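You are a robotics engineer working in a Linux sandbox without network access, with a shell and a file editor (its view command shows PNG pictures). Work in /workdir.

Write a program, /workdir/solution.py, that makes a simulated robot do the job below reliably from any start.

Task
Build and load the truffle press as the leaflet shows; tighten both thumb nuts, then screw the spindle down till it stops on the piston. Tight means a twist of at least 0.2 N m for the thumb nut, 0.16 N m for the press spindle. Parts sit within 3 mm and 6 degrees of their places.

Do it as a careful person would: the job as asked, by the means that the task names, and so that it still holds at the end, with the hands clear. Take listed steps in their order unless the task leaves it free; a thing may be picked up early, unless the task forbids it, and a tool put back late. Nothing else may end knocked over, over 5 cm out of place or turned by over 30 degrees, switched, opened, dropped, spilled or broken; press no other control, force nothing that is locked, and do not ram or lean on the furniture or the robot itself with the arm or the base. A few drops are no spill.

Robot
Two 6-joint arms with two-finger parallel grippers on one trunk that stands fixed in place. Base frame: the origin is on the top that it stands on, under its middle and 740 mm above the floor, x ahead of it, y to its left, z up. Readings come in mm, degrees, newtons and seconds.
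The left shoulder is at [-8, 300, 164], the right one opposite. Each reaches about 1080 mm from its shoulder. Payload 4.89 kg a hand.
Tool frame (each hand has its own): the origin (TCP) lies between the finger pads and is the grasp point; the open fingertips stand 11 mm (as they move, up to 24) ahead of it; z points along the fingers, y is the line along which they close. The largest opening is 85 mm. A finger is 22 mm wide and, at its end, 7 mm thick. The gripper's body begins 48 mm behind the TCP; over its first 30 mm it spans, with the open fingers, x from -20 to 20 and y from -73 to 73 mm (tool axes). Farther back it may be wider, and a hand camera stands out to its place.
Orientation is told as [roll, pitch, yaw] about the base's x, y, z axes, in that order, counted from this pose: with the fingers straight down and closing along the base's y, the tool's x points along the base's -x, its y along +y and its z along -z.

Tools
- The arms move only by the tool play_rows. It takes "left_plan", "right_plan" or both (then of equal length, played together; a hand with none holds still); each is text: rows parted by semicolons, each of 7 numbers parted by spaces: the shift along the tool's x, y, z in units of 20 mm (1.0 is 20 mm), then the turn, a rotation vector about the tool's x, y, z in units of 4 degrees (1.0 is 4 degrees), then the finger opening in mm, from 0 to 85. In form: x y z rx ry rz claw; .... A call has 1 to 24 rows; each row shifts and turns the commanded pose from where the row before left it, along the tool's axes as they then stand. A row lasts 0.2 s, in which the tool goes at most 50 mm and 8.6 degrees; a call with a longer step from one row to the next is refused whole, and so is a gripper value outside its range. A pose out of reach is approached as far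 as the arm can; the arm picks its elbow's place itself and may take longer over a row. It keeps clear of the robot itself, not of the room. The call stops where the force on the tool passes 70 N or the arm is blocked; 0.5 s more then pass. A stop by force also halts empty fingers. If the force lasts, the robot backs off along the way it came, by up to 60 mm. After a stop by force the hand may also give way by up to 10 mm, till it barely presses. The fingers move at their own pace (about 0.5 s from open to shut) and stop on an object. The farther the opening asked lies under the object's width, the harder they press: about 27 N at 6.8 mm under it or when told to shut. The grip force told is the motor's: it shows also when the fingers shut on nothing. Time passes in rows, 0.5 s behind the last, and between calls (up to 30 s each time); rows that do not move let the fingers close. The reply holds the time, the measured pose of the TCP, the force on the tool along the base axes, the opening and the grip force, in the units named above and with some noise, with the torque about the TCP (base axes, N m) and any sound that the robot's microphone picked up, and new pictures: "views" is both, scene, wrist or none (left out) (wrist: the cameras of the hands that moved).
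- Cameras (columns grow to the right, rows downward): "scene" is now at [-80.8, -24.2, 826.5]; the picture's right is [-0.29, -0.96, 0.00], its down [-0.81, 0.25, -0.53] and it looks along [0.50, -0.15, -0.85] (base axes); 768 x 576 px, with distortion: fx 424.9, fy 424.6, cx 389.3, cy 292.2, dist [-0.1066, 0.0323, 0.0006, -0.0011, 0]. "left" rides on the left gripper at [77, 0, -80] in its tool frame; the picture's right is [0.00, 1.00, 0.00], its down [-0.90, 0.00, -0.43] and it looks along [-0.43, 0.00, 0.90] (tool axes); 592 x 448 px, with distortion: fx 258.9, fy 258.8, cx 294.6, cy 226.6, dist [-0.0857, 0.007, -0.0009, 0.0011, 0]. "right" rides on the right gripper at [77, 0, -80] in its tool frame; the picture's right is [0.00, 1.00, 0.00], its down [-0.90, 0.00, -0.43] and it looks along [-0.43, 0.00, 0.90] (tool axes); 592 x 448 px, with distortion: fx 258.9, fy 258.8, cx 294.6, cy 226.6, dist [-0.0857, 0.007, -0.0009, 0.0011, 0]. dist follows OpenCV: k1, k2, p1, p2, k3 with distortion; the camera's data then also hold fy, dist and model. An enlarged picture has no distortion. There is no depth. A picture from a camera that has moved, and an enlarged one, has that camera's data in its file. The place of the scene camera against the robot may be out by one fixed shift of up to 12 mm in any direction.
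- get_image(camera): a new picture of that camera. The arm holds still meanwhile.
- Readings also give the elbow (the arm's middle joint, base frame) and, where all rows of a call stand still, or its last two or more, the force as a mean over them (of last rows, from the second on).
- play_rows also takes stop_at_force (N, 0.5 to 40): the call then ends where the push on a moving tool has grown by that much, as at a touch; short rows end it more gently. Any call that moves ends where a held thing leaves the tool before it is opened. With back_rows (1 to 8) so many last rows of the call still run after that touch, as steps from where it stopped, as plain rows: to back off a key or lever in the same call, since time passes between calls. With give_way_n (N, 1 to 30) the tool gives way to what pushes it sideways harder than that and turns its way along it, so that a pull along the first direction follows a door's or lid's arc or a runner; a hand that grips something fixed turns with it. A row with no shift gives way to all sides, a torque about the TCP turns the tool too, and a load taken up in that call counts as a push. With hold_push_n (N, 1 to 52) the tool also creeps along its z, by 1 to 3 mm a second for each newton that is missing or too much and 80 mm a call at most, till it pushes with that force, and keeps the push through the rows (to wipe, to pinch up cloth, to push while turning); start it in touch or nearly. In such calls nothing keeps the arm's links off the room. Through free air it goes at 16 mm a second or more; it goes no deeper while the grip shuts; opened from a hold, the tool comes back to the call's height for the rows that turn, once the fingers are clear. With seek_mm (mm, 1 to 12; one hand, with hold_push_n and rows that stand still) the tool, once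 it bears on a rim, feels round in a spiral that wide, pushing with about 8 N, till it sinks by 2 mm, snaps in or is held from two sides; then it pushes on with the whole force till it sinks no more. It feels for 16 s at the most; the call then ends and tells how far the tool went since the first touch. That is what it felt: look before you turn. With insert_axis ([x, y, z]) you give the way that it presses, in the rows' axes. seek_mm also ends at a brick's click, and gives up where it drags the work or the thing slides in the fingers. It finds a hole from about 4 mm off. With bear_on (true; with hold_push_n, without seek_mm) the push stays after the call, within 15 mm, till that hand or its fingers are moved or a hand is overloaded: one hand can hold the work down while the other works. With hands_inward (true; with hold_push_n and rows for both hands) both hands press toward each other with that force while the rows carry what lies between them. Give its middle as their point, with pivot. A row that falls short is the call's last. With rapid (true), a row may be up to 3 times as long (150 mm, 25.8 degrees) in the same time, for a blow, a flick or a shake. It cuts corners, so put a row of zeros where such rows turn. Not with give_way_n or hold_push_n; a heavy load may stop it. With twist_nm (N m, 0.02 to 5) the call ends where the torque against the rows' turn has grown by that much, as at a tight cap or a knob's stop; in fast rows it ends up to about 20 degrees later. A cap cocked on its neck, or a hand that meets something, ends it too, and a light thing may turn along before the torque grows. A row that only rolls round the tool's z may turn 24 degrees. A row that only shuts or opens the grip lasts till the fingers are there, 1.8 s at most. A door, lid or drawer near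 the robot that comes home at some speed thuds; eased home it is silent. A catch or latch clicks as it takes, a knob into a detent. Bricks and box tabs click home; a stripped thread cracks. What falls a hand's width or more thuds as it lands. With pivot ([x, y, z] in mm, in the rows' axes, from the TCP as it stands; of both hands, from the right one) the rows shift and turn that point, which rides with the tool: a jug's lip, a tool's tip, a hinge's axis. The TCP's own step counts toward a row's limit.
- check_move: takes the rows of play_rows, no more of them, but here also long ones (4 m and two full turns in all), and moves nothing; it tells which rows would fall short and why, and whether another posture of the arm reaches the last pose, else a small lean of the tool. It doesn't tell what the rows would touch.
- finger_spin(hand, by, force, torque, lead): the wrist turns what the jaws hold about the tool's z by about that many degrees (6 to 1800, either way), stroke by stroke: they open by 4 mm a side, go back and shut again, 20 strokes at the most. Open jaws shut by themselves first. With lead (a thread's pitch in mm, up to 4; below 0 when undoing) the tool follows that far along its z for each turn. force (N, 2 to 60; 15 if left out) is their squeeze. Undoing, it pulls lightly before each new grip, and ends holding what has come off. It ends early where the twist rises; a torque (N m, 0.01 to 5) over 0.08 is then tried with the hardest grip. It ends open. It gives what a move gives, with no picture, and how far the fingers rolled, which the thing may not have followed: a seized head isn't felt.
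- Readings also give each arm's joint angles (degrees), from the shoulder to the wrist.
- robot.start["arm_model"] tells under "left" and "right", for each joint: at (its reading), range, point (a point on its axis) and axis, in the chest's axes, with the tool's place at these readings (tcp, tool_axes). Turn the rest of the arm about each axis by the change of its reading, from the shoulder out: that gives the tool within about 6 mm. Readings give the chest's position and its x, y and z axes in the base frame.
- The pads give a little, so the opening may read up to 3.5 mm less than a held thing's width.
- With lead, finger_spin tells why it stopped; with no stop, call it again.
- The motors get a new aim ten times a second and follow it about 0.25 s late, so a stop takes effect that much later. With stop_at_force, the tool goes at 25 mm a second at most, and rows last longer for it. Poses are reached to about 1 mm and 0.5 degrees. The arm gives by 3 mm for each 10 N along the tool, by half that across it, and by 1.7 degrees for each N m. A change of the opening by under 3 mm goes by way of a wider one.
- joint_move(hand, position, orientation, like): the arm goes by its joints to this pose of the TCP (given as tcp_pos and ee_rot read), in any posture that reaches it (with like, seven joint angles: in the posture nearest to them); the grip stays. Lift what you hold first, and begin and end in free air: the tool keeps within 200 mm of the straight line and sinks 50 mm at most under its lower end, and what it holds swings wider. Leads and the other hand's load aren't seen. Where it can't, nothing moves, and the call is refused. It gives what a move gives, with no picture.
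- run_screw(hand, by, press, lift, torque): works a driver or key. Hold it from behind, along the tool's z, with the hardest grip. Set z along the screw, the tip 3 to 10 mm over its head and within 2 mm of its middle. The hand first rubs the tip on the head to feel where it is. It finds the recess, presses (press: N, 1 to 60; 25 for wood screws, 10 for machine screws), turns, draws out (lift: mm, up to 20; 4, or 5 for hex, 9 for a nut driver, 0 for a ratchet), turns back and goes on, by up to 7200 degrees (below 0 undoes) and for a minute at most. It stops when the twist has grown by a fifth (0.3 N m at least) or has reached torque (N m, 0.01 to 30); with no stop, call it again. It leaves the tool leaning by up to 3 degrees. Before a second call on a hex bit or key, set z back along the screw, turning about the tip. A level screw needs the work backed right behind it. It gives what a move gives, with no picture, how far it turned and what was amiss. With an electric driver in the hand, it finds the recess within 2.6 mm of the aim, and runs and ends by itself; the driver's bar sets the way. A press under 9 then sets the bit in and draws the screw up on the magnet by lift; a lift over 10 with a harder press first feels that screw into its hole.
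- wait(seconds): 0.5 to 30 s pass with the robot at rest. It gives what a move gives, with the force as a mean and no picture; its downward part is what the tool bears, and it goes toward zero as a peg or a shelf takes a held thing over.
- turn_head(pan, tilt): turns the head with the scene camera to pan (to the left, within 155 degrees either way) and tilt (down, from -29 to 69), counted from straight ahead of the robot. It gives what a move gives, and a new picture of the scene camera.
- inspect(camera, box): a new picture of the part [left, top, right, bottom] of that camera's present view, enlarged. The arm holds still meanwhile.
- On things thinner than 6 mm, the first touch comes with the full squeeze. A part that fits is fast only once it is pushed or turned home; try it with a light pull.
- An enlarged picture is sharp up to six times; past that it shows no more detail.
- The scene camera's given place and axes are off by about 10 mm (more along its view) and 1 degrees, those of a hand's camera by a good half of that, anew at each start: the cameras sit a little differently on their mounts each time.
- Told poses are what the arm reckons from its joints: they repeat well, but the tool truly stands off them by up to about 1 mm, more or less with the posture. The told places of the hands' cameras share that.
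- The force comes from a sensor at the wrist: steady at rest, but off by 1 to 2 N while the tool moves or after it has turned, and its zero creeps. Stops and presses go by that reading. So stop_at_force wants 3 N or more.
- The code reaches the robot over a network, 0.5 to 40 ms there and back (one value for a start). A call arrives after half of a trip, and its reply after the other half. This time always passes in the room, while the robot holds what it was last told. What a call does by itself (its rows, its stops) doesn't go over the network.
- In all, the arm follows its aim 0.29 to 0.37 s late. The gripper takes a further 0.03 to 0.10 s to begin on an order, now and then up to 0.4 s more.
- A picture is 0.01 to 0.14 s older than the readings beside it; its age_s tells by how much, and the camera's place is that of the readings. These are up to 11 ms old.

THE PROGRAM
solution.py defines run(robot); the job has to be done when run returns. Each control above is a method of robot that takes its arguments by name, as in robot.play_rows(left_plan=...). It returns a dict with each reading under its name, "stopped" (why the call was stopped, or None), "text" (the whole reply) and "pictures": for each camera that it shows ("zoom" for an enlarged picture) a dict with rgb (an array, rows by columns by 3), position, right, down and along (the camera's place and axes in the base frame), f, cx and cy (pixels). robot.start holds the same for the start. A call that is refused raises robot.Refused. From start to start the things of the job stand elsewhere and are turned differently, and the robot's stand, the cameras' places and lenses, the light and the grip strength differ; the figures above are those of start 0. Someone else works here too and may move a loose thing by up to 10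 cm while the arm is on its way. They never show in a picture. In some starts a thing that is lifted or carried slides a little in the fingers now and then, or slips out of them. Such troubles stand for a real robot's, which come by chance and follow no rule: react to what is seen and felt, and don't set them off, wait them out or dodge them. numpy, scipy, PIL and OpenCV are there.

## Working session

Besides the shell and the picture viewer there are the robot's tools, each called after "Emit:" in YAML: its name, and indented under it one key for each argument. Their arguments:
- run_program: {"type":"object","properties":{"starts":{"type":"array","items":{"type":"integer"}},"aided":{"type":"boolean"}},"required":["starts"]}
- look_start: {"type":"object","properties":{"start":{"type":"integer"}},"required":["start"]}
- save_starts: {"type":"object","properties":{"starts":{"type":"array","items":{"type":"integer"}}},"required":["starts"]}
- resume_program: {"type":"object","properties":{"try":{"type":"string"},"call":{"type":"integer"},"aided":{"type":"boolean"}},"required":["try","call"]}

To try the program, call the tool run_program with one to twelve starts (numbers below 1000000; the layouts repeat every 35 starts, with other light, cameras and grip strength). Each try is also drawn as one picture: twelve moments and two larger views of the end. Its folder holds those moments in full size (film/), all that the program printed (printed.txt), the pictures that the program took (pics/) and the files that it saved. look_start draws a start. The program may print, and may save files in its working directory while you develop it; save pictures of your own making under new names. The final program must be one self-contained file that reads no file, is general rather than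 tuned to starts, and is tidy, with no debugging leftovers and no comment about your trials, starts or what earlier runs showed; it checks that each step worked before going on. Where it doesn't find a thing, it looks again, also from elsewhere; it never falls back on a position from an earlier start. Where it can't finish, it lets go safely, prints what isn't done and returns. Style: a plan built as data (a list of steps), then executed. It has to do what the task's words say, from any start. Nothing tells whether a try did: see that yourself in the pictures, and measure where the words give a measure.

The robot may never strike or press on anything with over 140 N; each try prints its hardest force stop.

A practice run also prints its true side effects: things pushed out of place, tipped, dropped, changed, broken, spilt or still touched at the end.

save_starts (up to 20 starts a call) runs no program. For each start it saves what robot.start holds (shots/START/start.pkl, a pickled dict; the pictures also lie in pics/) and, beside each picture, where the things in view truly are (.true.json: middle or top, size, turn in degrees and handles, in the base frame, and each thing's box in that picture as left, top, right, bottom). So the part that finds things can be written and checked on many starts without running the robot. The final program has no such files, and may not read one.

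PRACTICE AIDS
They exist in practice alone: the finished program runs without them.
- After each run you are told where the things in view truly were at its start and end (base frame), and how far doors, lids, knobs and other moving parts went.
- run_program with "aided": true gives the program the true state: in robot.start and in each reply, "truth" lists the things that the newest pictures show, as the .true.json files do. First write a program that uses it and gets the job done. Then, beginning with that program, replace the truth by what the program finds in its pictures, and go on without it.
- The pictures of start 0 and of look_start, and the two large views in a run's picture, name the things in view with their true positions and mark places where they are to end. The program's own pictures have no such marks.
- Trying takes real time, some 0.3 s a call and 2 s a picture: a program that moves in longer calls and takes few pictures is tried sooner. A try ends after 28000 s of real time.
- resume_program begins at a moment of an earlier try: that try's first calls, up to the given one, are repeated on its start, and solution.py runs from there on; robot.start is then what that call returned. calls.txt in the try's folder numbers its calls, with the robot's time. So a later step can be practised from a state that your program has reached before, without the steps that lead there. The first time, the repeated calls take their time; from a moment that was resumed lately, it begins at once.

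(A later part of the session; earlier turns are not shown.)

```bash
cd /workdir; cat dev/26_plan.py
```

```text
# ---------------------------------------------------------------- choosing grasps and ways

LIMB_RADII = np.array([75.0, 84.0, 60.0, 52.0, 64.0, 62.0, 48.0])
HEAD_POLE = np.array([[0.0, 0.0, 0.0], [-60.0, 0.0, 820.0]])
PARKED_ARM = np.array([[120.0, 270.0, 164.0], [95.0, 285.0, 590.0]])

# How each part is held to be put in: its width there, and the height of the fingertips over its foot.
GRIPS = {"cup": (56, 11), "holder": (62, 4), "die": (33, 10.5), "barrel": (50, 58), "roll": (38, 47),
         "piston": (22, 14), "crossbar": (30, 2.5), "nut": (27.6, 4), "spindle": (47, 79)}

# How far short of a grasp the hand stops to look.
HOVER = 75.0

# How the hand may stand to push: its lean from the upright, and its roll about the fingers.
PUSH_LEANS = [(0, 0), *itertools.product(range(15, 61, 15), range(0, 360, 90))]

Hold = namedtuple("Hold", "width held cost")
Grasp = namedtuple("Grasp", "cost hold tool opening")
Push = namedtuple("Push", "cost by tool opening")


def off_line(points, ends):
    """The least distance of the points from the line between two ends."""
    way = ends[1] - ends[0]
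    return length(points - ends[0] - np.clip((points - ends[0]) @ way / (way @ way), 0, 1)[:, None] * way).min()


def under_shoulder(tool):
    return length(tool[:2, 3] - FOOT[:2]) < 190


def backed(tool, by):
    """The tool drawn back from the table: straight up, or along the fingers where the shoulder is in the way of that."""
    return tool @ shift(z=-by) if under_shoulder(tool) else shift(z=by) @ tool


def margins(tool):
    """How far the arm is from each of its limits at this pose, in degrees or the like."""
    (swing, rise, fold, wrist, bend, roll), ends = limbs(tool)
    skin, outer = apply(tool, gripper(60).skin[::5]), np.linspace(ends[2:, 0], ends[2:, 1], 12).reshape(-1, 3)
    angles = [158 - fold, (fold - 12) / 3, 160 - abs(swing), rise + 80, wrist + 55, 68 - abs(bend - 90), 171 - abs(roll)]
    gaps = [off_line(skin, ends[0]) - 78, off_line(skin, ends[1]) - 84, off_line(skin, ends[2]) - 80,
            off_line(skin, ends[3]) - 48, off_line(skin, HEAD_POLE) - 60, off_line(outer, HEAD_POLE) - 110,
            off_line(outer, PARKED_ARM) - 150]
    return np.r_[angles, np.divide(gaps, (3, 4, 4, 4, 4, 4, 4))]


def strain(tool):
    """0 for a pose that the arm takes with ease, more near its limits, infinite past them."""
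    left = margins(tool)
    return np.maximum(6 - left, 0).sum() / 2 if left.min() > 0 else np.inf


def clearance(points, radii, things):
    """The least gap, counted up to 30 mm, between balls round the points and the things."""
    least, radii = 30.0, np.broadcast_to(radii, len(points))
    for thing in things:
        near = length(points - thing.middle) < thing.shape.radius + radii + least
        if near.any():
            least = min(least, (thing.distance(points[near]) - radii[near]).min())
    return least


def room(tool, points, things):
    """The least gap of the arm, and of these points that ride on the tool, to the things and to the table."""
    ends = limbs(tool)[1]
    ends[1] += 10 * UP
    middles, radii = np.linspace(ends[1:, 0], ends[1:, 1], 16).reshape(-1, 3), np.tile(LIMB_RADII[1:], 16)
    behind = apply(tool, points[points[:, 2] < -25])
    return min(clearance(apply(tool, points), 0.0, things), clearance(middles, radii, things),
               (middles[:, 2] - radii).min() - 8, behind[:, 2].min(initial=99) - 3)


def risk(bench, tool, points):
    """How much of the wrist, and of these points that ride on the tool, lies where something unknown may stand."""
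    def share(placed):
        under = (bench.skyline(placed) > placed[:, 2] + 1) & (length(placed[:, :2] - FOOT[:2]) > 140)
        return np.clip(placed[under, 2] / 60, 0.5, 3).sum() / 15
    ends, underside = limbs(tool)[1][3:], np.vstack([around(8), (around(8) - UP) / 1.4, -UP])
    wrist = np.linspace(ends[:, 0], ends[:, 1], 6).reshape(-1, 1, 3)[1:] + 54 * underside
    return share(apply(tool, points)) + 20 * share(wrist.reshape(-1, 3))


def pose_cost(bench, tool, opening, thing):
    """How awkward it is to have the hand there, at this thing."""
    cost = strain(tool)
    if cost < np.inf and length(origin(tool) - FOOT) < 360:
        cost = max(cost, *(strain(backed(tool, by)) for by in (HOVER / 2, HOVER)))
    if cost < np.inf:
        skin = gripper(round(opening)).skin
        gap, doubt = room(tool, skin, bench.but(thing)), risk(bench, tool, skin)
        if gap > 0.5 and (gap < 12 or under_shoulder(tool)):
            gap = min(gap, *(room(backed(tool, by), skin, bench.but(thing)) for by in np.linspace(25, HOVER, 3)))
        cost += np.inf if gap < 0.5 or doubt > 50 else (8 / gap) ** 2 + 6 * np.log1p(doubt / 3) + max(doubt / 2, 1.5 * doubt - 14)
        cost += 8 * sum(length(pose[:2, 3] - tool[:2, 3]) < 25 and length(difference(pose, tool)[3:]) < 25
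                        for pose in bench.shunned_poses)
    return cost


def scrape(tool, thing):
    """How deep the thing, gripped with the tool there, would go into the shoulder as it is lifted past."""
    lifted = backed(tool, HOVER)
    level = apply(lifted @ inverse(tool), thing.skin) * [1, 1, 0] + SHOULDER_HEIGHT * UP
    return max(LIMB_RADII[1] + 6 - off_line(level, limbs(lifted)[1][1]), 0)


def fits_round(thing, tool, width):
    """Whether the fingers can shut to this width with nothing else of the hand touching the thing."""
    return clearance(hand(tool, width + 2).skin, 0.0, [thing]) > 0


def upright_holds(kind):
    width, tip = GRIPS[kind]
    return [(0.0, Hold(width, inverse(shift(z=tip + tip_ahead(width)) @ FINGERS_DOWN), 0.0))]


@lru_cache(maxsize=None)
def leaning_holds(kind, tilt):
    """Ways to grip across a round stretch of a thing that rests at this tilt: (place of that axis, hold).

    An upright hand is best, except for a thing that has to be turned over.
    """
    shape, holds = SHAPES[kind], []
    tubes = shape.solids[shape.solids[:, 4] > 0]
    rods, drums = tubes[:, 4] == 6, tubes[:, 4] > 10
    stretches = tubes[rods if kind == "frame" else drums | rods & (tilt < 180)]
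    for x, _, _, _, radius, _, low, high in stretches:
        core = Thing(Shape(tubes[tubes[:, 0] == x] - [x, 0, 0, 0, 0, 0, 0, 0]), resting(shape, tilt, 0))
        sides, rolls = ((90, -90), (0, -20, 20)) if tilt % 180 else ((90,), (0,))
        for slant, side, roll in itertools.product(range(-70, 71, 10), sides, rolls):
            attitude = turn(*roll * core.pose[:3, 2]) @ turn(x=slant) @ turn(z=side) @ FINGERS_DOWN
            hold = best_hold(core, 2 * radius, low, high, attitude)
            if hold:
                awkward = (70 - abs(slant)) / 3 if tilt == 180 else abs(slant) / 12
                holds.append((x, hold._replace(cost=hold.cost + awkward + abs(roll) / 3 + abs(x) / 8)))
    return holds


def best_hold(thing, width, low, high, attitude):
    """Places the pads, at this attitude of the tool, over as much of the stretch from low to high as they can."""
    tip = tip_ahead(width)
    axis = apply(thing.pose, np.arange(low + 0.5, high)[:, None] * UP)
    places = axis.mean(0) + np.mgrid[-50:51:2, 0:1, -70:41:2].reshape(3, -1).T @ attitude[:3, :3].T
    lowest = min(hand(attitude, opening).skin[:, 2].min() for opening in (width, min(width + 22, 85)))
    places = places[places[:, 2] + lowest > 2]
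    local = (axis - places[:, None]) @ attitude[:3, :3]
    touch = ((np.abs(local[..., 0]) < 9.5) & (np.abs(local[..., 2] - tip + 18.5) < 17)).sum(1)
    costs = 15 / np.clip(touch, 1e-3, 24) + length(local - [0, 0, tip - 12]).min(1) / 10 + length(local.mean(1)) / 100
    for i in np.argsort(costs)[:150]:
        tool = shift(*places[i]) @ attitude
        if touch[i] >= 3 and fits_round(thing, tool, width):
            return Hold(width, inverse(tool) @ thing.pose, costs[i])
    return None


def any_holds(thing):
    """All holds on a thing as it rests; right by the arm's foot, also those with the very tips of the fingers."""
    tilts = KINDS[thing.kind][2] if thing.kind in KINDS else (0,)
    holds = leaning_holds(thing.kind, min(tilts, key=lambda tilt: abs(tilt - lean(thing.pose))))
    if on_its_side(thing) or length(thing.middle[:2] - FOOT[:2]) > 125:
        return holds
    return holds + [(x, Hold(width, held @ shift(*7 * unit(held[2, :3] * [1, 1, 0])), cost + 1))
                    for x, (width, held, cost) in holds if abs(held[2, 2]) < 0.9]


def working_holds(thing):
    """The holds by which a thing, as it rests, can go straight into the press."""
    if standing(thing):
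        return upright_holds(thing.kind)
    if thing.kind != "spindle" or not on_its_side(thing):
        return []
    return [(x, hold._replace(cost=hold.cost + lean(hold.held @ FINGERS_DOWN) / 8 + 15 * (hold.held[0, 3] < 0)))
            for x, hold in leaning_holds("spindle", 77) if hold.width > 20]


def grasps(bench, thing, holds):
    """These holds from every side that the thing allows, the best first.

    The heavy frame stays upright only if the fingers close along the line of its posts.
    """
    found = []
    for (x, hold), spin in itertools.product(holds, [0] if on_its_side(thing) else range(0, 360, 10)):
        tool = thing.pose @ shift(x) @ turn(z=spin) @ inverse(hold.held)
        if thing.kind in LONG:
            hold = hold._replace(held=inverse(tool) @ thing.pose)
            if thing.kind == "frame" and (abs(hold.held[1, 0]) < 0.98 or room(tool, thing.skin[:0], [thing]) < 6):
                continue
            if not fits_round(thing, tool, hold.width):
                continue
        for play, extra in ((22, 0), (11, 3)):
            opening = min(hold.width + play, 85)
            cost = pose_cost(bench, tool, opening, thing)
            if cost < np.inf:
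                found.append(Grasp(hold.cost + cost + extra + scrape(tool, thing) * (not thing.seated), hold, tool, opening))
            if cost < 5 or strain(tool) == np.inf:
                break
    return sorted(found, key=lambda grasp: grasp.cost)


def release_opening(hold):
    return min(hold.width + 10, 85)


def ranked_goals(bench, thing, hold, goals):
    """Of the goals (cost, pose of the thing), those that can be reached with this hold, the best first."""
    costs = [(cost + pose_cost(bench, pose @ inverse(hold.held), release_opening(hold), thing), pose)
             for cost, pose in goals]
    return sorted((entry for entry in costs if entry[0] < np.inf), key=lambda entry: entry[0])


def laden(hold, thing):
    """Points on the hand and on the thing that it holds, in the tool frame."""
    return np.vstack([gripper(round(hold.width)).skin, apply(hold.held, thing.shape.skin)])


def carries(bench, thing, holds, goals_for):
    """Grasps from which the thing can be brought to one of the goals, the best first."""
    ranked, pairs = {}, []
    for grasp in grasps(bench, thing, holds):
        if len(pairs) > 30:
            break
        key = grasp.hold.held.tobytes()
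        if key not in ranked:
            ranked[key] = ranked_goals(bench, thing, grasp.hold, goals_for(grasp.hold))
        pairs += [(grasp.cost + cost, grasp) for cost, _ in ranked[key][:1]]
    return [grasp for _, grasp in sorted(pairs, key=lambda pair: pair[0])]


def blockers(bench, thing, holds):
    """The loose parts that are in the way of the best of these holds on the thing."""
    others = bench.without([thing]).loose_parts
    for _, _, tool, opening in grasps(bench.without(others), thing, holds)[:1]:
        skin = gripper(round(opening)).skin
        return [other for other in others for by in (0, HOVER)
                if room(backed(tool, by), skin, [other]) < min(8, room(backed(tool, by), skin, []))]
    return []


def push_shifts(bench, thing):
    """The shifts along the table that bring a thing into the open and run it into nothing, the best first."""
    gaps, found = bench.gaps(thing), []
    directions = unit(np.outer((-1, 1), thing.pose[:3, 2] * [1, 1, 0])) if on_edge(thing) else around(24)
    for direction, far in itertools.product(directions, (50, 100)):
        gap = gaps[cells_of(thing.skin + np.linspace(0, far, 7)[:, None, None] * direction)]
        blocked = (gap == 0).mean(1)
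        if blocked.max() < blocked[0] + 0.03 and (on_edge(thing) or gap[-1].min() > gap[0].min() + 10):
            found.append((gap[-1].min(), far * direction))
    return [by for _, by in sorted(found, key=lambda entry: -entry[0])]


def pushes_by(bench, thing, by):
    """Places from which the shut fingertips can push a thing by that shift; what is on edge is pushed near its top.

    The hand should not lean over the thing, and its camera should face it.
    """
    ahead, skin, found = unit(by), thing.skin, []
    in_line = skin[np.abs((skin - thing.middle) @ np.cross(UP, ahead)) < 25]
    behind = thing.middle + ahead * (((in_line - thing.middle) @ ahead).min() - 22)
    height = skin[:, 2].max() - 8 if on_edge(thing) else skin[:, 2].min() + 3
    for spin, (slant, side) in itertools.product(range(0, 360, 20), PUSH_LEANS):
        tool = shift(*behind) @ turn(z=spin) @ turn(x=slant) @ turn(z=side) @ FINGERS_DOWN @ shift(z=-tip_ahead(0))
        tool = shift(z=height - hand(tool, 0).skin[:, 2].min()) @ tool
        cost = pose_cost(bench, tool, 0, None) + slant / 12 + 10 * max(-tool[:3, 2] @ ahead, 0) - 3 * tool[:3, 0] @ ahead
        if cost < np.inf:
            cost += max(pose_cost(bench, shift(*share * by) @ tool, 0, thing) for share in (0.4, 1))
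            found.append(Push(cost, by, tool, 0))
    return sorted((push for push in found if push.cost < np.inf), key=lambda push: push.cost)


def pushes(bench, thing):
    """Ways to push a thing into the open, the best first."""
    found = []
    for rank, by in enumerate(push_shifts(bench, thing)):
        found += [push._replace(cost=push.cost + rank / 2) for push in pushes_by(bench, thing, by)[:3]]
        if len(found) > 15:
            break
    return sorted(found, key=lambda push: push.cost)


def free_spots(gaps):
    """The most open places of the table that the hand reaches with ease."""
    spots = np.mgrid[150:640:10, -730:80:10, 0:1].reshape(3, -1).T.astype(float)
    spots = spots[(np.abs(length(spots - FOOT) - 450) < 150) & (length(spots) > 220)]
    return spots[np.argsort(-gaps[cells_of(spots)])[:500]]


def rest_tilts(thing):
    """The tilts at which to put a thing down: as it belongs, or at least nearer to that than it lies."""
    if thing.kind == "spindle":
        return (77, 95, 115) if lean(thing.pose) > 130 else (77,)
    if thing.kind == "barrel" and lean(thing.pose) > 130:
        return (90,)
    return [tilt for tilt in (0, 20, 35, 50, 60, 70, 80, 90) if tilt <= max(lean(thing.pose) - 60, 0)]


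def table_goals(gaps, thing, hold):
    """For each way that this hold lets the thing be put down, the best place on the open table: (cost, pose).

    A thing that is being turned over may be let go a little above the table, to leave room for the hand.
    If it was hemmed in and the hand is upright, it may also just be moved as it lies.
    """
    goals, spots, tilts = [], free_spots(gaps), rest_tilts(thing)
    prices = {tilt: (tilt - tilts[0]) / 3 for tilt in tilts}
    if not standing(thing) and gaps[cells_of(thing.middle)] < 110 and thing.pose[2, :3] @ hold.held[2, :3] < -0.96:
        prices.setdefault(lean(thing.pose), max(prices.values()) + 8)
    for tilt in {side * tilt for tilt in prices for side in (1, -1)}:
        pose = turn(*tilt * hold.held[1, :3]) @ shift(*-thing.shape.middle)
        pose = shift(z=-apply(pose, thing.shape.skin)[:, 2].min()) @ pose
        skin = hand(pose @ inverse(hold.held), release_opening(hold)).skin
        fall = np.clip(9 - skin[:, 2].min(), 0, 35) * (lean(thing.pose) > 160 and abs(tilt) < 90)
        points = np.vstack([thing.at(pose).skin, skin])
        points = points[points[:, 2] < 50]
        footprint = points[np.r_[np.unique(points[:, :2] // 9, axis=0, return_index=True)[1],
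                                 cv2.convexHull(np.float32(points[:, :2]), returnPoints=False)[:, 0]]]
        wanted = 25 if standing(thing) else 60
        for yaw in range(0, 360, 20):
            gap = gaps[cells_of(spots[:, None] + apply(turn(z=yaw), footprint))].min(1)
            costs = (wanted / np.clip(gap, 1, 2.2 * wanted)) ** 2 + length(spots - thing.middle) / 300
            if gap[costs.argmin()] > 7:
                place = shift(*spots[costs.argmin()] + fall * UP)
                goals.append((costs.min() + prices[abs(tilt)] + fall / 6, place @ turn(z=yaw) @ pose))
    return goals


def in_reach(pose):
    """Whether the hand can come straight down on a press that stands there, and the shoulder can swing past it."""
    middle, *posts = length(apply(pose, [[x, 0, 0] for x in (0, *POSTS)]) - FOOT)
    return 285 < middle < 740 and min(posts) > 244


def frame_path(bench):
    """The best straight way for the frame to come within reach: the frame along it, and the loose parts in it."""
    frame, found = bench.frame, []
    gaps, plate = bench.without(bench.loose_parts).gaps(frame), frame.skin[frame.skin[:, 2] < 1]
    for direction, far in itertools.product(around(36), range(30, 300, 10)):
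        shifts = np.linspace(0.2, 1, 5)[:, None] * far * direction
        gap = gaps[cells_of(plate + shifts[:, None])].min()
        if gap > 5 and in_reach(shift(*shifts[-1]) @ frame.pose):
            path = [frame.at(shift(*by) @ frame.pose) for by in shifts]
            parts = [part for part in bench.loose_parts if clearance(thinned(part.skin, 80), 0.0, path) < 14]
            cramped = max(320 - length(path[-1].middle[:2] - FOOT[:2]), 0) / 30 + (15 / gap) ** 2
            found.append((far / 100 + len(parts) + cramped, path, parts))
    if not found:
        raise Trouble("there is no room to move the frame")
    return min(found, key=lambda entry: entry[0])[1:]


def can_lead(bench, grasp, path):
    """Whether the arm, with this grasp on the frame, keeps clear of everything along that path."""
    tools = [frame.pose @ inverse(grasp.hold.held) for frame in path]
    return all(pose_cost(bench, tool, grasp.opening, bench.frame) < np.inf and room(tool, frame.skin[:0], [frame]) > 6
               for tool, frame in zip(tools, path))


def raised(pose, height):
    return shift(z=max(height - pose[2, 3], 0)) @ pose


def ways(bench, start, goal, points, things):
    """Clear ways from start to goal for these points on the tool, the lowest first: rows up, and rows across and down."""
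    least_room, least_margins = min(3, room(start, points[:0], things) - 1), np.minimum(margins(start) - 2, 0)

    def clear(tool):
        placed = apply(tool, points)
        return ((margins(tool) > least_margins).all() and placed[:, 2].min() > 70 and off_line(placed, limbs(tool)[1][1]) > 78
                and risk(bench, shift(z=-10) @ tool, points) < 0.3
                and clearance(placed, 0.0, things) > 12 and room(tool, points[:0], things) > least_room)
    top = max(start[2, 3], goal[2, 3])
    for height in np.r_[np.arange(top, 520, 20), np.arange(start[2, 3], top - 10, 20)]:
        first, last = raised(start, height), raised(goal, height)
        if clear(last) and strain(last) < np.inf:
            swing, _, _, _, _, roll = (posture(first) + posture(last)) / 2
            detour = tool_pose([swing, 400, height, 0, 90, roll])
            for across in (sweep(first, last), sweep(first, detour) + sweep(detour, last)):
                if all(map(clear, across)):
                    rise = between(start, first, 35) if height > start[2, 3] else []
                    yield rise, across[1::2] + [last] + between(last, goal, 35)
```

```bash
cd /workdir; cat dev/24_bench.py dev/30_arm.py
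```

```text
# ---------------------------------------------------------------- what is known of the table

# For each kind: how many there are, the least merit of a true find, and the tilts it can rest at, the usual one first.
KINDS = {
    "cup": (1, 0.22, (0, 90, 180)), "holder": (1, 0.25, (0, 180)), "die": (1, 0.16, (0, 180)),
    "barrel": (1, 0.21, (0, 90, 180)), "roll": (1, 0.11, (0, 90)), "piston": (1, 0.26, (0, 90, 128, 180)),
    "crossbar": (1, 0.15, (0, 90, 180)), "nut": (2, 0.15, (0, 90, 180)), "spindle": (1, 0.065, (77, 180)),
    "stand": (1, 0.2, (0,))}
ON_TABLE = (10, 10, 0, 0, 0, 10)


def freedom(thing, raised):
    """How far, in its own axes, a thing that lies loose, on the table or raised from it, may be from a rough pose."""
    yaw = 5 * (thing.kind in LONG)
    if raised:
        return 5, 5, 6, 10, 10, yaw
    if on_its_side(thing):
        return 5, 1.5, 5, 6, 6, 0
    return (5, 5, 3, 8, 8, 0) if thing.kind == "roll" else (5, 5, 0, 0, 0, yaw)


def best_views(views, thing, count):
    """Those views that look at the thing most squarely and from above, with nothing of the arm in between."""
    def awkward(view):
        eye = origin(view.pose)
        return hidden(thing.middle[None], eye, view.in_the_way)[0] - unit(thing.middle - eye) @ (view.pose[:3, 2] - UP)
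    return sorted(views, key=awkward)[:count]


def overlap(thing, others):
    apart = [(length(other.middle - thing.middle), other) for other in others]
    return any(far < 15 or other.distance(thinned(thing.skin, 200)).min() < -3
               for far, other in apart if far < other.shape.radius + thing.shape.radius)


class Bench:
    """The job's things as last seen, a skyline of everything else, and what has failed so far."""

    def __init__(self):
        self.things, self.heights, self.foreign = [], np.zeros(CELLS, np.float32), np.zeros(CELLS, bool)
        self.doubted_things, self.shunned_poses, self.kept_clear = [], [], []

    def find(self, kind, seated):
        return [thing for thing in self.things if thing.kind == kind and thing.seated == seated]

    def but(self, thing):
        return [other for other in self.things if other is not thing]

    def without(self, things):
        """The bench as it would be with these things gone."""
        emptied = copy.copy(self)
        emptied.things = [thing for thing in self.things if thing not in things]
        return emptied

    @property
    def loose_parts(self):
        return [thing for thing in self.things if thing.kind in GRIPS and not thing.seated]

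    @property
    def press(self):
        return [thing for thing in self.things if thing.seated]

    @property
    def frame(self):
        return self.find("frame", True)[0]

    def set_frame(self, pose):
        """Puts the frame at that pose, and all that is in it."""
        if not self.things:
            self.things = [Thing(SHAPES["frame"], pose, "frame")]
            self.things[0].seated = True
        if abs(wrap(heading(pose) - heading(self.frame.pose))) > 90:
            pose = pose @ turn(z=180)
        change = pose @ inverse(self.frame.pose)
        for thing in self.press:
            thing.pose = change @ thing.pose

    def take_in(self, views, thorough):
        """Finds the frame and every loose thing anew; if thorough, also what has come to lie on something."""
        self.things, first = self.press, not views[0].camera.calibrated
        if first:
            self.calibrate_by_frame(views)
        survey = Survey(views)
        fits = []
        for pose in [self.frame.pose] + [thing.pose for _, thing in survey.likely("frame", 0, 2)]:
            self.set_frame(pose)
            fits.append(fit(best_views(views, self.frame, 5), self.frame, ON_TABLE, self.but(self.frame), reaches=(4, 2, 1)))
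        self.set_frame(max(fits, key=lambda found: found.support).pose)
        self.gather(survey, views, lost=False)
        self.gather(survey, views, lost=True)
        if thorough:
            self.gather(survey, views, lost=True, levels=(8, 16))
        if first:
            views[0].camera.calibrated = self.calibrate(views, 0) > 5
        self.heights = with_surroundings(survey.skyline(self.things))
        if not self.foreign.any() and not any(map(self.missing, GRIPS)):
            self.note_foreign()

    def note_foreign(self):
        """Notes where things stand that are no part of the job, so that none is taken for a lost part later."""
        taken = cv2.erode(cv2.dilate(np.uint8(self.heights > 25), np.ones((13, 13))), np.ones((5, 5)))
        for middle, radius in [(part.middle, 44) for part in self.loose_parts] + [(foot.middle, 140) for foot in ROBOT_FEET]:
            cv2.circle(taken, np.int32(cells_of(middle)[::-1]).tolist(), int(radius / CELL), 0, -1)
        self.foreign = taken > 0

    def missing(self, kind):
        return KINDS[kind][0] - sum(thing.kind == kind for thing in self.things)

    def gather(self, survey, views, lost, levels=(0,)):
        """Adds the things that are still missing, the surest finds first.

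        Lost things are sought at any tilt and on weaker signs, but hardly among the foreign things.
        """
        finds, prospects = [], survey.on_the_table(self.press) * np.float32(1 - (0.7 if lost else 0.3) * self.foreign)
        for kind, (_, least, tilts) in KINDS.items():
            for tilt, level in itertools.product(tilts[:None if lost else 1], levels if self.missing(kind) else ()):
                for score, thing in survey.likely(kind, tilt, self.missing(kind) + 3, prospects, level):
                    if score > least and not overlap(thing, ROBOT_FEET + ([] if level else self.things)):
                        found = fit(best_views(views, thing, 4), thing, freedom(thing, level), self.press,
                                    thing.pose @ thing.shape.belly, reaches=(3, 1.6, 1))
                        finds.append((score * found.support * self.trust(thing.at(found.pose)), thing.at(found.pose)))
        for merit, thing in sorted(finds, key=lambda entry: -entry[0]):
            sure = merit > KINDS[thing.kind][1] * (0.75 if lost else 1)
            if sure and self.missing(thing.kind) and not overlap(thing, self.things):
                self.things.append(thing)

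    def doubt(self, thing):
        self.doubted_things.append(thing.at(thing.pose))

    def trust(self, thing):
        """Less than 1 where such a thing has already been sought in vain."""
        return 0.85 ** sum(other.kind == thing.kind and length(other.middle - thing.middle) < 25
                           for other in self.doubted_things)

    def mishaps_at(self, thing):
        return sum(length(pose[:2, 3] - thing.middle[:2]) < 60 for pose in self.shunned_poses)

    def calibrate_by_frame(self, views):
        """Closes in on the frame's place and the camera's error together, from one likely place after another."""
        self.things, guesses = self.press, [guess.pose for _, guess in Survey(views).likely("frame", 0, 5)]
        for pose in guesses:
            views[0].camera.error = np.zeros(6)
            self.set_frame(pose)
            if all(self.calibrate(views, span) for span in (36, 18, 8)):
                return
        self.set_frame(guesses[0])
        raise Trouble("the frame is not to be seen")

    def calibrate(self, views, span):
        """Finds how the camera truly sits from the things that stand flat, each sought `span` mm round its place.

        Tells how many things it went by.
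        """
        sightings, spacing = [], max(span / 9, 2.0)
        spread = np.maximum(ON_TABLE, (span, span, span, span / 12, span / 12, 0))
        for thing in self.things:
            if thing.kind == "frame" or not thing.seated and lean(thing.pose) < 0.1 and thing.kind != "roll":
                fits = [fit([view], thing, spread, self.but(thing), reaches=(spacing, 1.2, 0.8),
                            start=search(view, thing, (span, span, 0.8 * span, 0, 0, span / 4), spacing).pose)
                        for view in best_views(views, thing, 8)]
                marks = [found.marks[0] for found in fits if found.support > 0.35]
                if len(marks) > 1:
                    sightings.append((thing, marks))
        if not sightings:
            return 0
        poses = calibrate(views[0].camera, [(thing.pose, marks) for thing, marks in sightings])
        for (thing, _), pose in zip(sightings, poses):
            if thing.seated:
                self.set_frame(pose)
            else:
                thing.pose = pose
        return len(sightings)

    def skyline(self, points):
        return self.heights[cells_of(points)]

    def block(self, thing):
        """Notes that something unseen stands where this thing would."""
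        self.heights[cells_of(thing.skin)] = np.maximum(self.heights[cells_of(thing.skin)], 60)

    def gaps(self, thing):
        """For each cell of the table, how far it is to anything other than this thing."""
        free = np.uint8(self.heights < 15)
        for other in self.but(thing) + ROBOT_FEET + self.kept_clear:
            for piece in other.shape.pieces:
                cv2.fillConvexPoly(free, cv2.convexHull(np.int32(np.c_[cells_of(apply(other.pose, piece))[::-1]])), 0)
        return CELL * cv2.distanceTransform(free, cv2.DIST_L2, 5)

# ---------------------------------------------------------------- moving

class Arm:
    """One arm: keeps count of its commanded pose and of its latest readings."""

    def __init__(self, robot, side):
        self.robot, self.side = robot, side
        self.read(robot.start)
        self.aim, self.claw = self.pose, min(self.opening, 85)
        self.lens = robot.start["pictures"][side]
        self.camera = Camera(self.lens, self.pose)

    def read(self, reply):
        attitude = np.eye(4)
        attitude[:3, :3] = Rotation.from_euler("xyz", reply[self.side + "_ee_rot"], degrees=True).as_matrix()
        self.pose = shift(*reply[self.side + "_tcp_pos"]) @ attitude @ FINGERS_DOWN
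        self.opening = max(reply[self.side + "_opening"], 0.0)
        return reply

    def rows(self, poses):
        changes = [difference(a, b) / [20, 20, 20, 4, 4, 4] for a, b in zip([self.aim] + poses, poses)]
        return {self.side + "_plan": "; ".join(" ".join(f"{value:.5f}" for value in (*change, self.claw))
                                               for change in changes)}

    def ask(self, control, **arguments):
        try:
            return getattr(self.robot, control)(**arguments)
        except self.robot.Refused as refusal:
            raise Trouble(f"the robot refused {control}: {refusal}") from None

    def reaches(self, poses):
        try:
            return "fall short" not in self.ask("check_move", **self.rows(list(thinned(np.array(poses), 24))))["text"]
        except Trouble:
            return False

    def can_move(self, goal):
        return self.reaches(between(self.aim, goal, 6))

    def play(self, poses, **options):
        """Runs through the poses, a row each; tells why it was stopped, if it was."""
        for first in range(0, len(poses), 24):
            part = poses[first:first + 24]
            reply = self.read(self.ask("play_rows", **self.rows(part), **options))
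            stopped = reply["stopped"] or ("out of reach" if "out of reach" in reply["text"] else None)
            self.aim = self.pose if stopped or {"hold_push_n", "twist_nm"} & set(options) else part[-1]
            if stopped and "left the tool" in stopped:
                raise Trouble("what the hand held has slipped out")
            if stopped:
                return stopped
        return None

    def follow(self, poses, rest=3):
        """Goes through free air and comes to rest."""
        stopped = self.play(poses + poses[-1:] * rest)
        if stopped:
            raise Trouble(f"the {self.side} arm was stopped: {stopped}")
        self.aim = self.aim @ step(0.3 * difference(self.aim, self.pose) * (rest >= 3))

    def move(self, goal, most=45.0, rest=3):
        self.follow(between(self.aim, goal, most), rest)

    def feel(self, goal, most, force):
        """Goes slowly to the goal, or till it touches."""
        return self.play(between(self.aim, goal, most) + [goal], stop_at_force=force)

    def settle(self, goal):
        """Takes up what the joints' friction leaves of a move; it comes from above each time."""
        for _ in range(3):
            if length(origin(self.pose)[:2] - origin(goal)[:2]) < 0.45 and length(difference(self.pose, goal)[3:]) < 0.4:
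                break
            self.aim = self.pose
            self.play([shift(z=4) @ goal, shift(z=2) @ goal, goal, goal])

    def grip(self, opening):
        self.claw = opening
        self.play([self.aim] * 2)

    def seek(self):
        """Bears down lightly and feels round for the hole."""
        self.play([self.aim] * 2, hold_push_n=10, seek_mm=2.5, insert_axis=(-self.aim[2, :3]).tolist())

    def spin(self, by, pitch, torque):
        """Turns what lies between the fingers along its thread; tells how far, and whether the twist rose to the torque."""
        reply = self.read(self.ask("finger_spin", hand=self.side, by=by, force=15, torque=torque, lead=pitch))
        self.aim, self.claw = self.pose, min(self.opening, 85)
        return abs(reply["fingers rolled"]), "torque" in (reply["stopped"] or "")

    def meets_twist(self, torque):
        """Turns slowly on by a few degrees; tells whether the twist grew by that much."""
        return "torque" in (self.play(between(self.aim, self.aim @ turn(z=6), most_turn=0.251), twist_nm=torque) or "")

    def view(self, picture):
        return View(picture, self.camera, self.pose, [hand(self.pose, min(self.opening, 85)), *shoulder(self.pose)])

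    def look(self):
        return self.view(self.ask("get_image", camera=self.side)["pictures"][self.side])

    def zoom(self, points, margin):
        """An enlarged picture of the part of the view that holds these points, with a margin in mm."""
        whole = self.view(self.lens)
        pixels = np.clip(whole.project(points), 0, whole.size)
        low, high = pixels.min(0), pixels.max(0)
        half = whole.size * np.clip(((high - low + 2 * margin / whole.scale(points.mean(0))) / whole.size).max(), 1 / 6, 1) / 2
        middle = np.clip((low + high) / 2, half, whole.size - half)
        box = [int(round(value)) for value in (*(middle - half), *(middle + half))]
        return self.view(self.ask("inspect", camera=self.side, box=box)["pictures"]["zoom"])
```

```bash
cd /workdir; cat dev/22_survey.py; cat dev/hooks.py; cat dev/e31.py; cat dev/l.sh
```

```text
# ---------------------------------------------------------------- finding things on the table

CORNER, CELL, CELLS = np.array([-100.0, -840.0]), 2.0, (440, 560)
WINDOW = 560.0
TALLEST = 280.0


def cells_of(points):
    """The rows and the columns of the cells that these points lie in."""
    cells = np.clip(np.round((points[..., :2] - CORNER) / CELL).astype(int), 0, np.subtract(CELLS, 1))
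    return cells[..., 0], cells[..., 1]


def silhouette(view, things, margin):
    """1 where the picture shows one of these things, with a margin in pixels; else 0."""
    mask = np.zeros(view.size[::-1], np.float32)
    for thing in things:
        for piece in thing.shape.pieces:
            points = apply(thing.pose, piece)
            rays = points - origin(view.pose)
            points = points[rays @ view.pose[:3, 2] > np.maximum(0.3 * length(rays), 25)]
            if len(points):
                cv2.fillConvexPoly(mask, cv2.convexHull(np.round(view.project(points)).astype(np.int32)), 1.0)
    return cv2.dilate(mask, np.ones((2 * margin + 1,) * 2))


def tints(image):
    """Colours in the form of COLOURS, with the wood's not yet taken off."""
    red, green, blue = np.moveaxis(np.log(image + 3), -1, 0)
    return np.stack([red - green, blue - green, green], -1)


def wood_tint(views):
    """The colour of the table: the middle one of all that the views show in front of the arm."""
    points = np.mgrid[150:580:8, -500:0:8, 0:1].reshape(3, -1).T
    colours = []
    for view in views:
        pixels = view.project(points)
        colours.append(sample(view.image, pixels[None])[0][view.inside(pixels)])
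    return np.median(tints(np.vstack(colours)), 0)


def likeness(tint, colour):
    """From 0 to 1, how much each of these tints is like the colour."""
    spread = (0.09, 0.11, 0.8 if colour == "wood" else 0.55)
    return np.exp(-0.5 * (((tint - np.float32(COLOURS[colour])) / np.float32(spread)) ** 2).sum(-1))


@lru_cache(maxsize=None)
def top_faces(shape, tilt):
    """Points well inside the faces that show from above when the shape lies tipped by that much."""
    pose = resting(shape, tilt, 0)
    line, back = np.arange(-shape.radius, shape.radius, 1.5), inverse(pose)
    points = np.stack(np.broadcast_arrays(line[:, None], line, 2 * shape.radius), -1)
    for _ in range(30):
        gap = shape.distance(apply(back, points))
        points[..., 2] -= np.clip(gap, 0, 30)
    height = np.where(gap < 0.3, points[..., 2], -99)
    even = ndimage.maximum_filter(height, 3) - ndimage.minimum_filter(height, 3) < 4
    return apply(back, thinned(points[even & (height > 0)], 37))


def resting(shape, tilt, yaw):
    """The pose of a shape that is tipped over by `tilt` and rests with its middle above the origin."""
    pose = turn(z=yaw) @ turn(x=tilt) @ shift(*-shape.middle)
    return shift(z=-apply(pose, shape.skin)[:, 2].min()) @ pose


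class Overhead:
    """A view redrawn as if from straight above: a level at any height is a scaled copy of it."""

    def __init__(self, view, wood):
        self.view, self.eye = view, origin(view.pose)
        line = np.arange(-WINDOW, WINDOW, CELL)
        points = np.stack(np.broadcast_arrays(line[:, None] + self.eye[0], line + self.eye[1], 0.0), -1)
        self.pixels, rays = np.float32(view.project(points)), unit(points - self.eye)
        seen = 1 - sample(silhouette(view, view.in_the_way, 7), self.pixels)
        seen *= view.inside(self.pixels, 7) & (rays @ view.pose[:3, 2] > 0.5) & (rays[..., 2] < -0.56)
        picture = sample(view.image, self.pixels)
        self.tint = np.float32(tints(picture) - wood)
        self.layers = {"seen": seen, "edges": edge_field(picture, 0.8) * seen[..., None]}

    def mark_colour(self, colour):
        """Adds the layer of the likeness to this colour."""
        self.layers["colour"] = likeness(self.tint, colour) * self.layers["seen"]

    def mark_open(self, things):
        """Adds the layer of those rays that meet nothing but the table or these things."""
        known = sample(silhouette(self.view, things, 3), self.pixels) > 0.5
        self.layers["open"] = ((likeness(self.tint, "wood") > 0.4) | known) * self.layers["seen"]

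    def level(self, layer, height):
        """A layer as it would lie at that height."""
        scale = self.eye[2] / (self.eye[2] - height)
        x, y = ((CORNER - self.eye[:2]) * scale + WINDOW) / CELL
        return cv2.warpAffine(self.layers[layer], np.array([[scale, 0, y], [0, scale, x]]), CELLS[::-1],
                              flags=cv2.INTER_LINEAR | cv2.WARP_INVERSE_MAP)


class Survey:
    """Several views of the table, joined level by level."""

    def __init__(self, views):
        wood = wood_tint(views)
        self.overheads = [Overhead(view, wood) for view in views]
        self.shares = {}

    def total(self, layer, height):
        return sum(view.level(layer, height) for view in self.overheads)

    def share(self, layer, height):
        """What the views agree on at this height, as a list of channels."""
        height = 2 * round(height / 2)
        if (layer, height) not in self.shares:
            count = self.total("seen", height) + 1
            self.shares[layer, height] = [channel / count for channel in cv2.split(self.total(layer, height))]
        return self.shares[layer, height]

    def gathered(self, layer, points, weights):
        """For each cell, the weighted mean of a layer at these points round it."""
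        cells = np.round(points[:, :2] / CELL).astype(int)
        rim = np.abs(cells).max()
        rows, columns = np.subtract(CELLS, 2 * rim)
        total = np.zeros((rows, columns), np.float32)
        for (i, j), height, factors in zip(cells + rim, points[:, 2], weights / len(points)):
            for channel, factor in zip(self.share(layer, height), factors):
                cv2.scaleAdd(channel[i:i + rows, j:j + columns], factor, total, total)
        return np.pad(total, rim)

    def on_the_table(self, things):
        """1 for the cells that have the table's wood or these things round them; less for the others."""
        for overhead in self.overheads:
            overhead.mark_open(things)
        return np.minimum(cv2.blur(self.share("open", 0)[0], (61, 61)) / 0.3, 1)

    def likely(self, kind, tilt, count, prospects=1.0, level=0):
        """The few best poses for such a thing at this tilt and level, by its edges and its colour: (score, thing)."""
        shape, eye = SHAPES[kind], 600 * UP
        thing = Thing(shape, resting(shape, tilt, 0), kind)
        points, tangents = facing_edges(thing, eye)
        flat = np.abs(tangents @ thing.pose[2, :3]) < 0.7
        edges = thinned(np.c_[points, tangents][flat & ~hidden(apply(thing.pose, points), eye, [thing])], 71)
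        yaws = range(0, 360, 6) if tilt % 180 else range(0, 180, 5) if kind in LONG else [0]
        faces, self.shares = top_faces(shape, tilt), {}
        for overhead in self.overheads:
            overhead.mark_colour(shape.colour)
        best, best_yaw = np.zeros(CELLS, np.float32), np.zeros(CELLS)
        for yaw in yaws:
            pose = shift(z=level) @ resting(shape, tilt, yaw)
            x, y = unit(edges[:, 3:] @ pose[:2, :3].T).T
            lines = self.gathered("edges", apply(pose, edges[:, :3]), np.c_[x * x - y * y, -2 * x * y])
            colour = self.gathered("colour", apply(pose, faces), np.ones((len(faces), 1)))
            score = np.sqrt(np.maximum(lines, 0) * colour) * prospects
            best_yaw[score > best] = yaw
            best = np.maximum(best, score)
        found = []
        for _ in range(count):
            _, score, _, (j, i) = cv2.minMaxLoc(best)
            place = shift(*CORNER + CELL * np.array([i, j]), level)
            found.append((score, thing.at(place @ resting(shape, tilt, best_yaw[i, j]))))
            cv2.circle(best, (j, i), 10, 0.0, -1)
        return found

    def skyline(self, things):
        """How high things other than these may stand in each cell."""
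        for overhead in self.overheads:
            overhead.mark_open(things)
        heights = np.full(CELLS, TALLEST, np.float32)
        for height in np.arange(TALLEST - 10, -1, -10):
            heights[self.total("open", height) > np.maximum(0.45 * self.total("seen", height), 0.9)] = height
        return cv2.dilate(cv2.medianBlur(heights, 3), np.ones((5, 5)))


def with_surroundings(heights):
    """Fills in what lies round the wood: leaflets that lean back beyond it, low things beside it, nothing behind it."""
    free, x = heights < 15, CORNER[0] + CELL * np.arange(CELLS[0])[:, None]
    beyond = np.cumsum(free[::-1], 0)[::-1] == 0
    heights = np.where(beyond, 20 + 2.3 * CELL * np.cumsum(beyond, 0), heights)
    beside = CELL * ndimage.minimum_filter1d(free.sum(0), 9) < 150
    behind = x < np.where(beside, 180, 10)
    return np.float32(np.minimum(heights, np.select([behind, beside], [20, 90], np.inf)))


# ---- development hooks: log every call and every fit, save the state after each step
ROBOT = [None]
def truth_of(thing):
    T = [t for t in ROBOT[0].truth if t['name'] == TRUE[thing.kind]]
    if not T: return ''
    t = min(T, key=lambda t: length(thing.middle - t['centre']))
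    return f"err {thing.middle - t['centre']} true tilt {t['tilt']} yaw {t['yaw']}"
def keep_view(v):
    return dict(png=cv2.imencode('.png', v.rgb)[1], pic={'f': v.focal[0], 'fy': v.focal[1], 'cx': v.centre[0], 'cy': v.centre[1], 'dist': v.distortion}, tool=v.in_the_way[0].pose, opening=WORKER[0].arm.opening,
                mount=v.camera.mount, error=v.camera.error.copy())
_locate = locate
def locate(view, thing, leeway, others=(), about=None):
    f = _locate(view, thing, leeway, others, about); t = thing.at(f.pose); inhand = about is WORKER[0].arm.pose
    note(f"   FIT[{ROBOT[0].n}] {thing.kind}{' inhand' if inhand else ''} s{f.support:.2f} d{difference(thing.pose, f.pose) if not inhand else difference(about, f.pose @ inverse(thing.pose) @ about)} at {six(f.pose)}", truth_of(t))
    draw(view, [t], f'v{ROBOT[0].n:03d}_{thing.kind}.jpg')
    with open('fits.pkl', 'ab') as out:
        pickle.dump(dict(n=ROBOT[0].n, view=keep_view(view), kind=thing.kind, pose=thing.pose, leeway=leeway, others=[(o.kind, o.pose) for o in others], about=about, inhand=inhand, found=f.pose, support=f.support,
                         truth=[q for q in ROBOT[0].truth if q['name'] == TRUE[thing.kind]]), out)
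    return f
_take_in = Bench.take_in
def take_in(self, views, *a, **k):
    t0 = time.process_time()
    pickle.dump([({'rgb': v.rgb, 'f': v.focal[0], 'fy': v.focal[1], 'cx': v.centre[0], 'cy': v.centre[1], 'dist': v.distortion}, v.in_the_way[0].pose) for v in views] + [pack(WORKER[0])], open(f'survey{ROBOT[0].n:03d}.pkl', 'wb'))
    _take_in(self, views, *a, **k)
    note(f'   SURVEY[{ROBOT[0].n}] {len(views)} views {time.process_time() - t0:.0f}s cam', views[0].camera.error, '; '.join(f"{t.kind} {np.round(t.middle).astype(int)}" + (f' t{lean(t.pose):.0f}' if lean(t.pose) > 2 else '') for t in self.things if not t.seated or t.kind == 'frame'))
Bench.take_in = take_in
def pack(w):
    return dict(things=[(t.kind, t.pose, t.seated) for t in w.bench.things], heights=zlib.compress(w.bench.heights.tobytes()), error=w.arm.camera.error, mount=w.arm.camera.mount,
                foreign=zlib.compress(w.bench.foreign.tobytes()), calibrated=w.arm.camera.calibrated, aim=w.arm.aim, claw=w.arm.claw, n=ROBOT[0].n)
def unpack(w, st):
    w.bench.things = []
    for k, T, seated in st['things']: t = Thing(SHAPES[k], T, k); t.seated = seated; w.bench.things.append(t)
    w.bench.heights = np.frombuffer(zlib.decompress(st['heights']), np.float32).reshape(CELLS).copy()
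    if 'foreign' in st: w.bench.foreign = np.frombuffer(zlib.decompress(st['foreign']), bool).reshape(CELLS).copy()
    w.arm.camera.error, w.arm.camera.calibrated, w.arm.aim, w.arm.claw = st['error'], st['calibrated'], st['aim'], st['claw']
WORKER = [None]
_init = Builder.__init__
def init(self, robot):
    _init(self, robot); WORKER[0] = self
Builder.__init__ = init
import builtins
def print(*words):
    note(f'== [{ROBOT[0].n}] t={ROBOT[0].time}', *words)
    import sys
    if sys.exc_info()[0] not in (None, Trouble): note(traceback.format_exc())
    if words[0] != 'Done:': builtins.print(f'[{ROBOT[0].n}]', *words)
    pickle.dump(pack(WORKER[0]), open(f'state{ROBOT[0].n:03d}.pkl', 'wb'))
_run = run
def run(robot):
    ROBOT[0] = robot = Logged(robot)
    try: (work if 'work' in globals() else _run)(robot)
    except Exception:
        note(traceback.format_exc()); builtins.print(traceback.format_exc()[-150:])
    builtins.print('cpu %.0f' % time.process_time(), 'steps', sum('Done:' in l for l in LOG))
def go_on(w, first):
    for name, action, *details in PLAN[first:]:
        w.attempt(action, details); print('Done:', name)
    w.stand_clear()
def tr(*kinds):
    for t in ROBOT[0].truth:
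        if t['name'] in [TRUE[k] for k in kinds]: note('   TRUTH', t['name'], t['centre'], t['yaw'], t['tilt'])
def resumed(robot):
    st = pickle.loads(base64.b64decode(STATE))
    robot.start = {**robot.start, 'pictures': robot.get_image(camera='right')['pictures']}; robot.n = st['n'] + 1
    w = Builder(robot); unpack(w, st)
    return w
# slip emulation: each part is let go once early in its first carry; the ordinary recovery has to get it back into a working hold
ARMED = [None]
RNG = [None]
_follow = Arm.follow
def follow(self, poses, rest=3):
    w = WORKER[0]
    if ARMED[0] and w.load and len(poses) > 8:
        kind, ARMED[0] = ARMED[0], None
        ok = [i + 1 for i, p in enumerate(poses[:22]) if p[2, 3] > 150 and length(origin(p)[:2] - w.bench.frame.middle[:2]) > 95 and 1 < i < len(poses) - 3]
        k = int(RNG[0].choice(ok[len(ok) // 3:])) if ok else min(6, len(poses) - 2)
        part = poses[:k + 2]
        rows = self.rows(part)['right_plan'].split('; ')
        wide = min(w.hold.width + 8, 85)
        rows[k - 1:] = [' '.join(r.split()[:6] + [str(wide)]) for r in rows[k - 1:]]
        self.read(self.ask('play_rows', right_plan='; '.join(rows))); self.aim, self.claw = part[-1], wide
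        w.load = None; self.play([self.aim] * 5); self.grip(85); self.look()
        note('   DROPPED', kind, k, origin(part[k - 1])); tr(kind)
        raise Trouble('test drop of ' + kind)
    return _follow(self, poses, rest)
Arm.follow = follow
def trial(w, seat, fresh):
    goals = [(0, w.seat_pose(seat, seat.release) @ turn(z=spin)) for spin in range(0, 360, 180 if seat.kind in LONG else 10)]
    if fresh:
        fresh.pop(); ARMED[0] = seat.kind
    w.fetch(seat.kind, goals)
    if ARMED[0]: w.bring(goals, OVER_PRESS - seat.release)
    ARMED[0] = None
    w.set_down(); w.arm.look(); note('   RECOVERED', seat.kind); tr(seat.kind)
def work(robot):
    RNG[0] = np.random.default_rng(int(abs(robot.start['right_tcp_pos'][0]) * 10) + 5)
    w = Builder(robot)
    for name, action, *details in PLAN[:3]: w.attempt(action, details); print('Done:', name)
    steps = {d[0].kind: (n, a, *d) for n, a, *d in PLAN[3:] if a is Builder.put_in}
    for name, action, *details in [steps[k] for k in 'crossbar barrel holder piston cup crossbar nut barrel roll spindle'.split()]:
        if ROBOT[0].time < 2100:
            try: w.attempt(trial, [details[0], [1]]); print('Done:', name)
            except Trouble as t:
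                print('FAILED', name, t); tr(details[0].kind); ARMED[0] = None
                try: w.free_hand(); w.lower_here()
                except Trouble: pass
    w.stand_clear()
_survey = Builder.survey
def survey(self, thorough=False):
    _survey(self, thorough)
    for t in self.bench.loose_parts:
        if lean(t.pose) > 5 and not (t.kind == 'spindle' and lean(t.pose) < 90): note('   LYING', t.kind, np.round(t.middle), round(lean(t.pose)), truth_of(t))
Builder.survey = survey
_attempt = Builder.attempt
def attempt(self, action, details):
    for failures in range(6):
        try:
            if failures: self.free_hand(); self.survey(failures > 1)
            return action(self, *details)
        except MISHAPS as trouble:
            reason = str(trouble); print("Trouble:", reason); self.bench.shunned_poses.append(self.arm.aim)
    raise Trouble(reason)
Builder.attempt = attempt

_push_clear = Builder.push_clear
def push_clear(self, thing):
    note('   PUSH?', thing.kind, np.round(thing.middle), round(lean(thing.pose))); r = _push_clear(self, thing); note('   PUSHED', r); return r
Builder.push_clear = push_clear
_print = print
def print(*words):
    if words[0] == 'Trouble:' and 'test drop' in str(words[1]):
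        note(f'== [{ROBOT[0].n}] t={ROBOT[0].time}', *words); pickle.dump(pack(WORKER[0]), open(f'state{ROBOT[0].n:03d}.pkl', 'wb'))
    else: _print(*words)
#!/bin/bash
# compact log: dev/l.sh RUN_startS [width]
sed 's/stopped in row/SIR/; s/the commanded pose now lies.*//; s/the twist at the wrist rose to the torque asked for/TORQUE/; s/(right hand)//; s/  */ /g' /workdir/runs/$1/log.txt | cut -c1-${2:-260}
```

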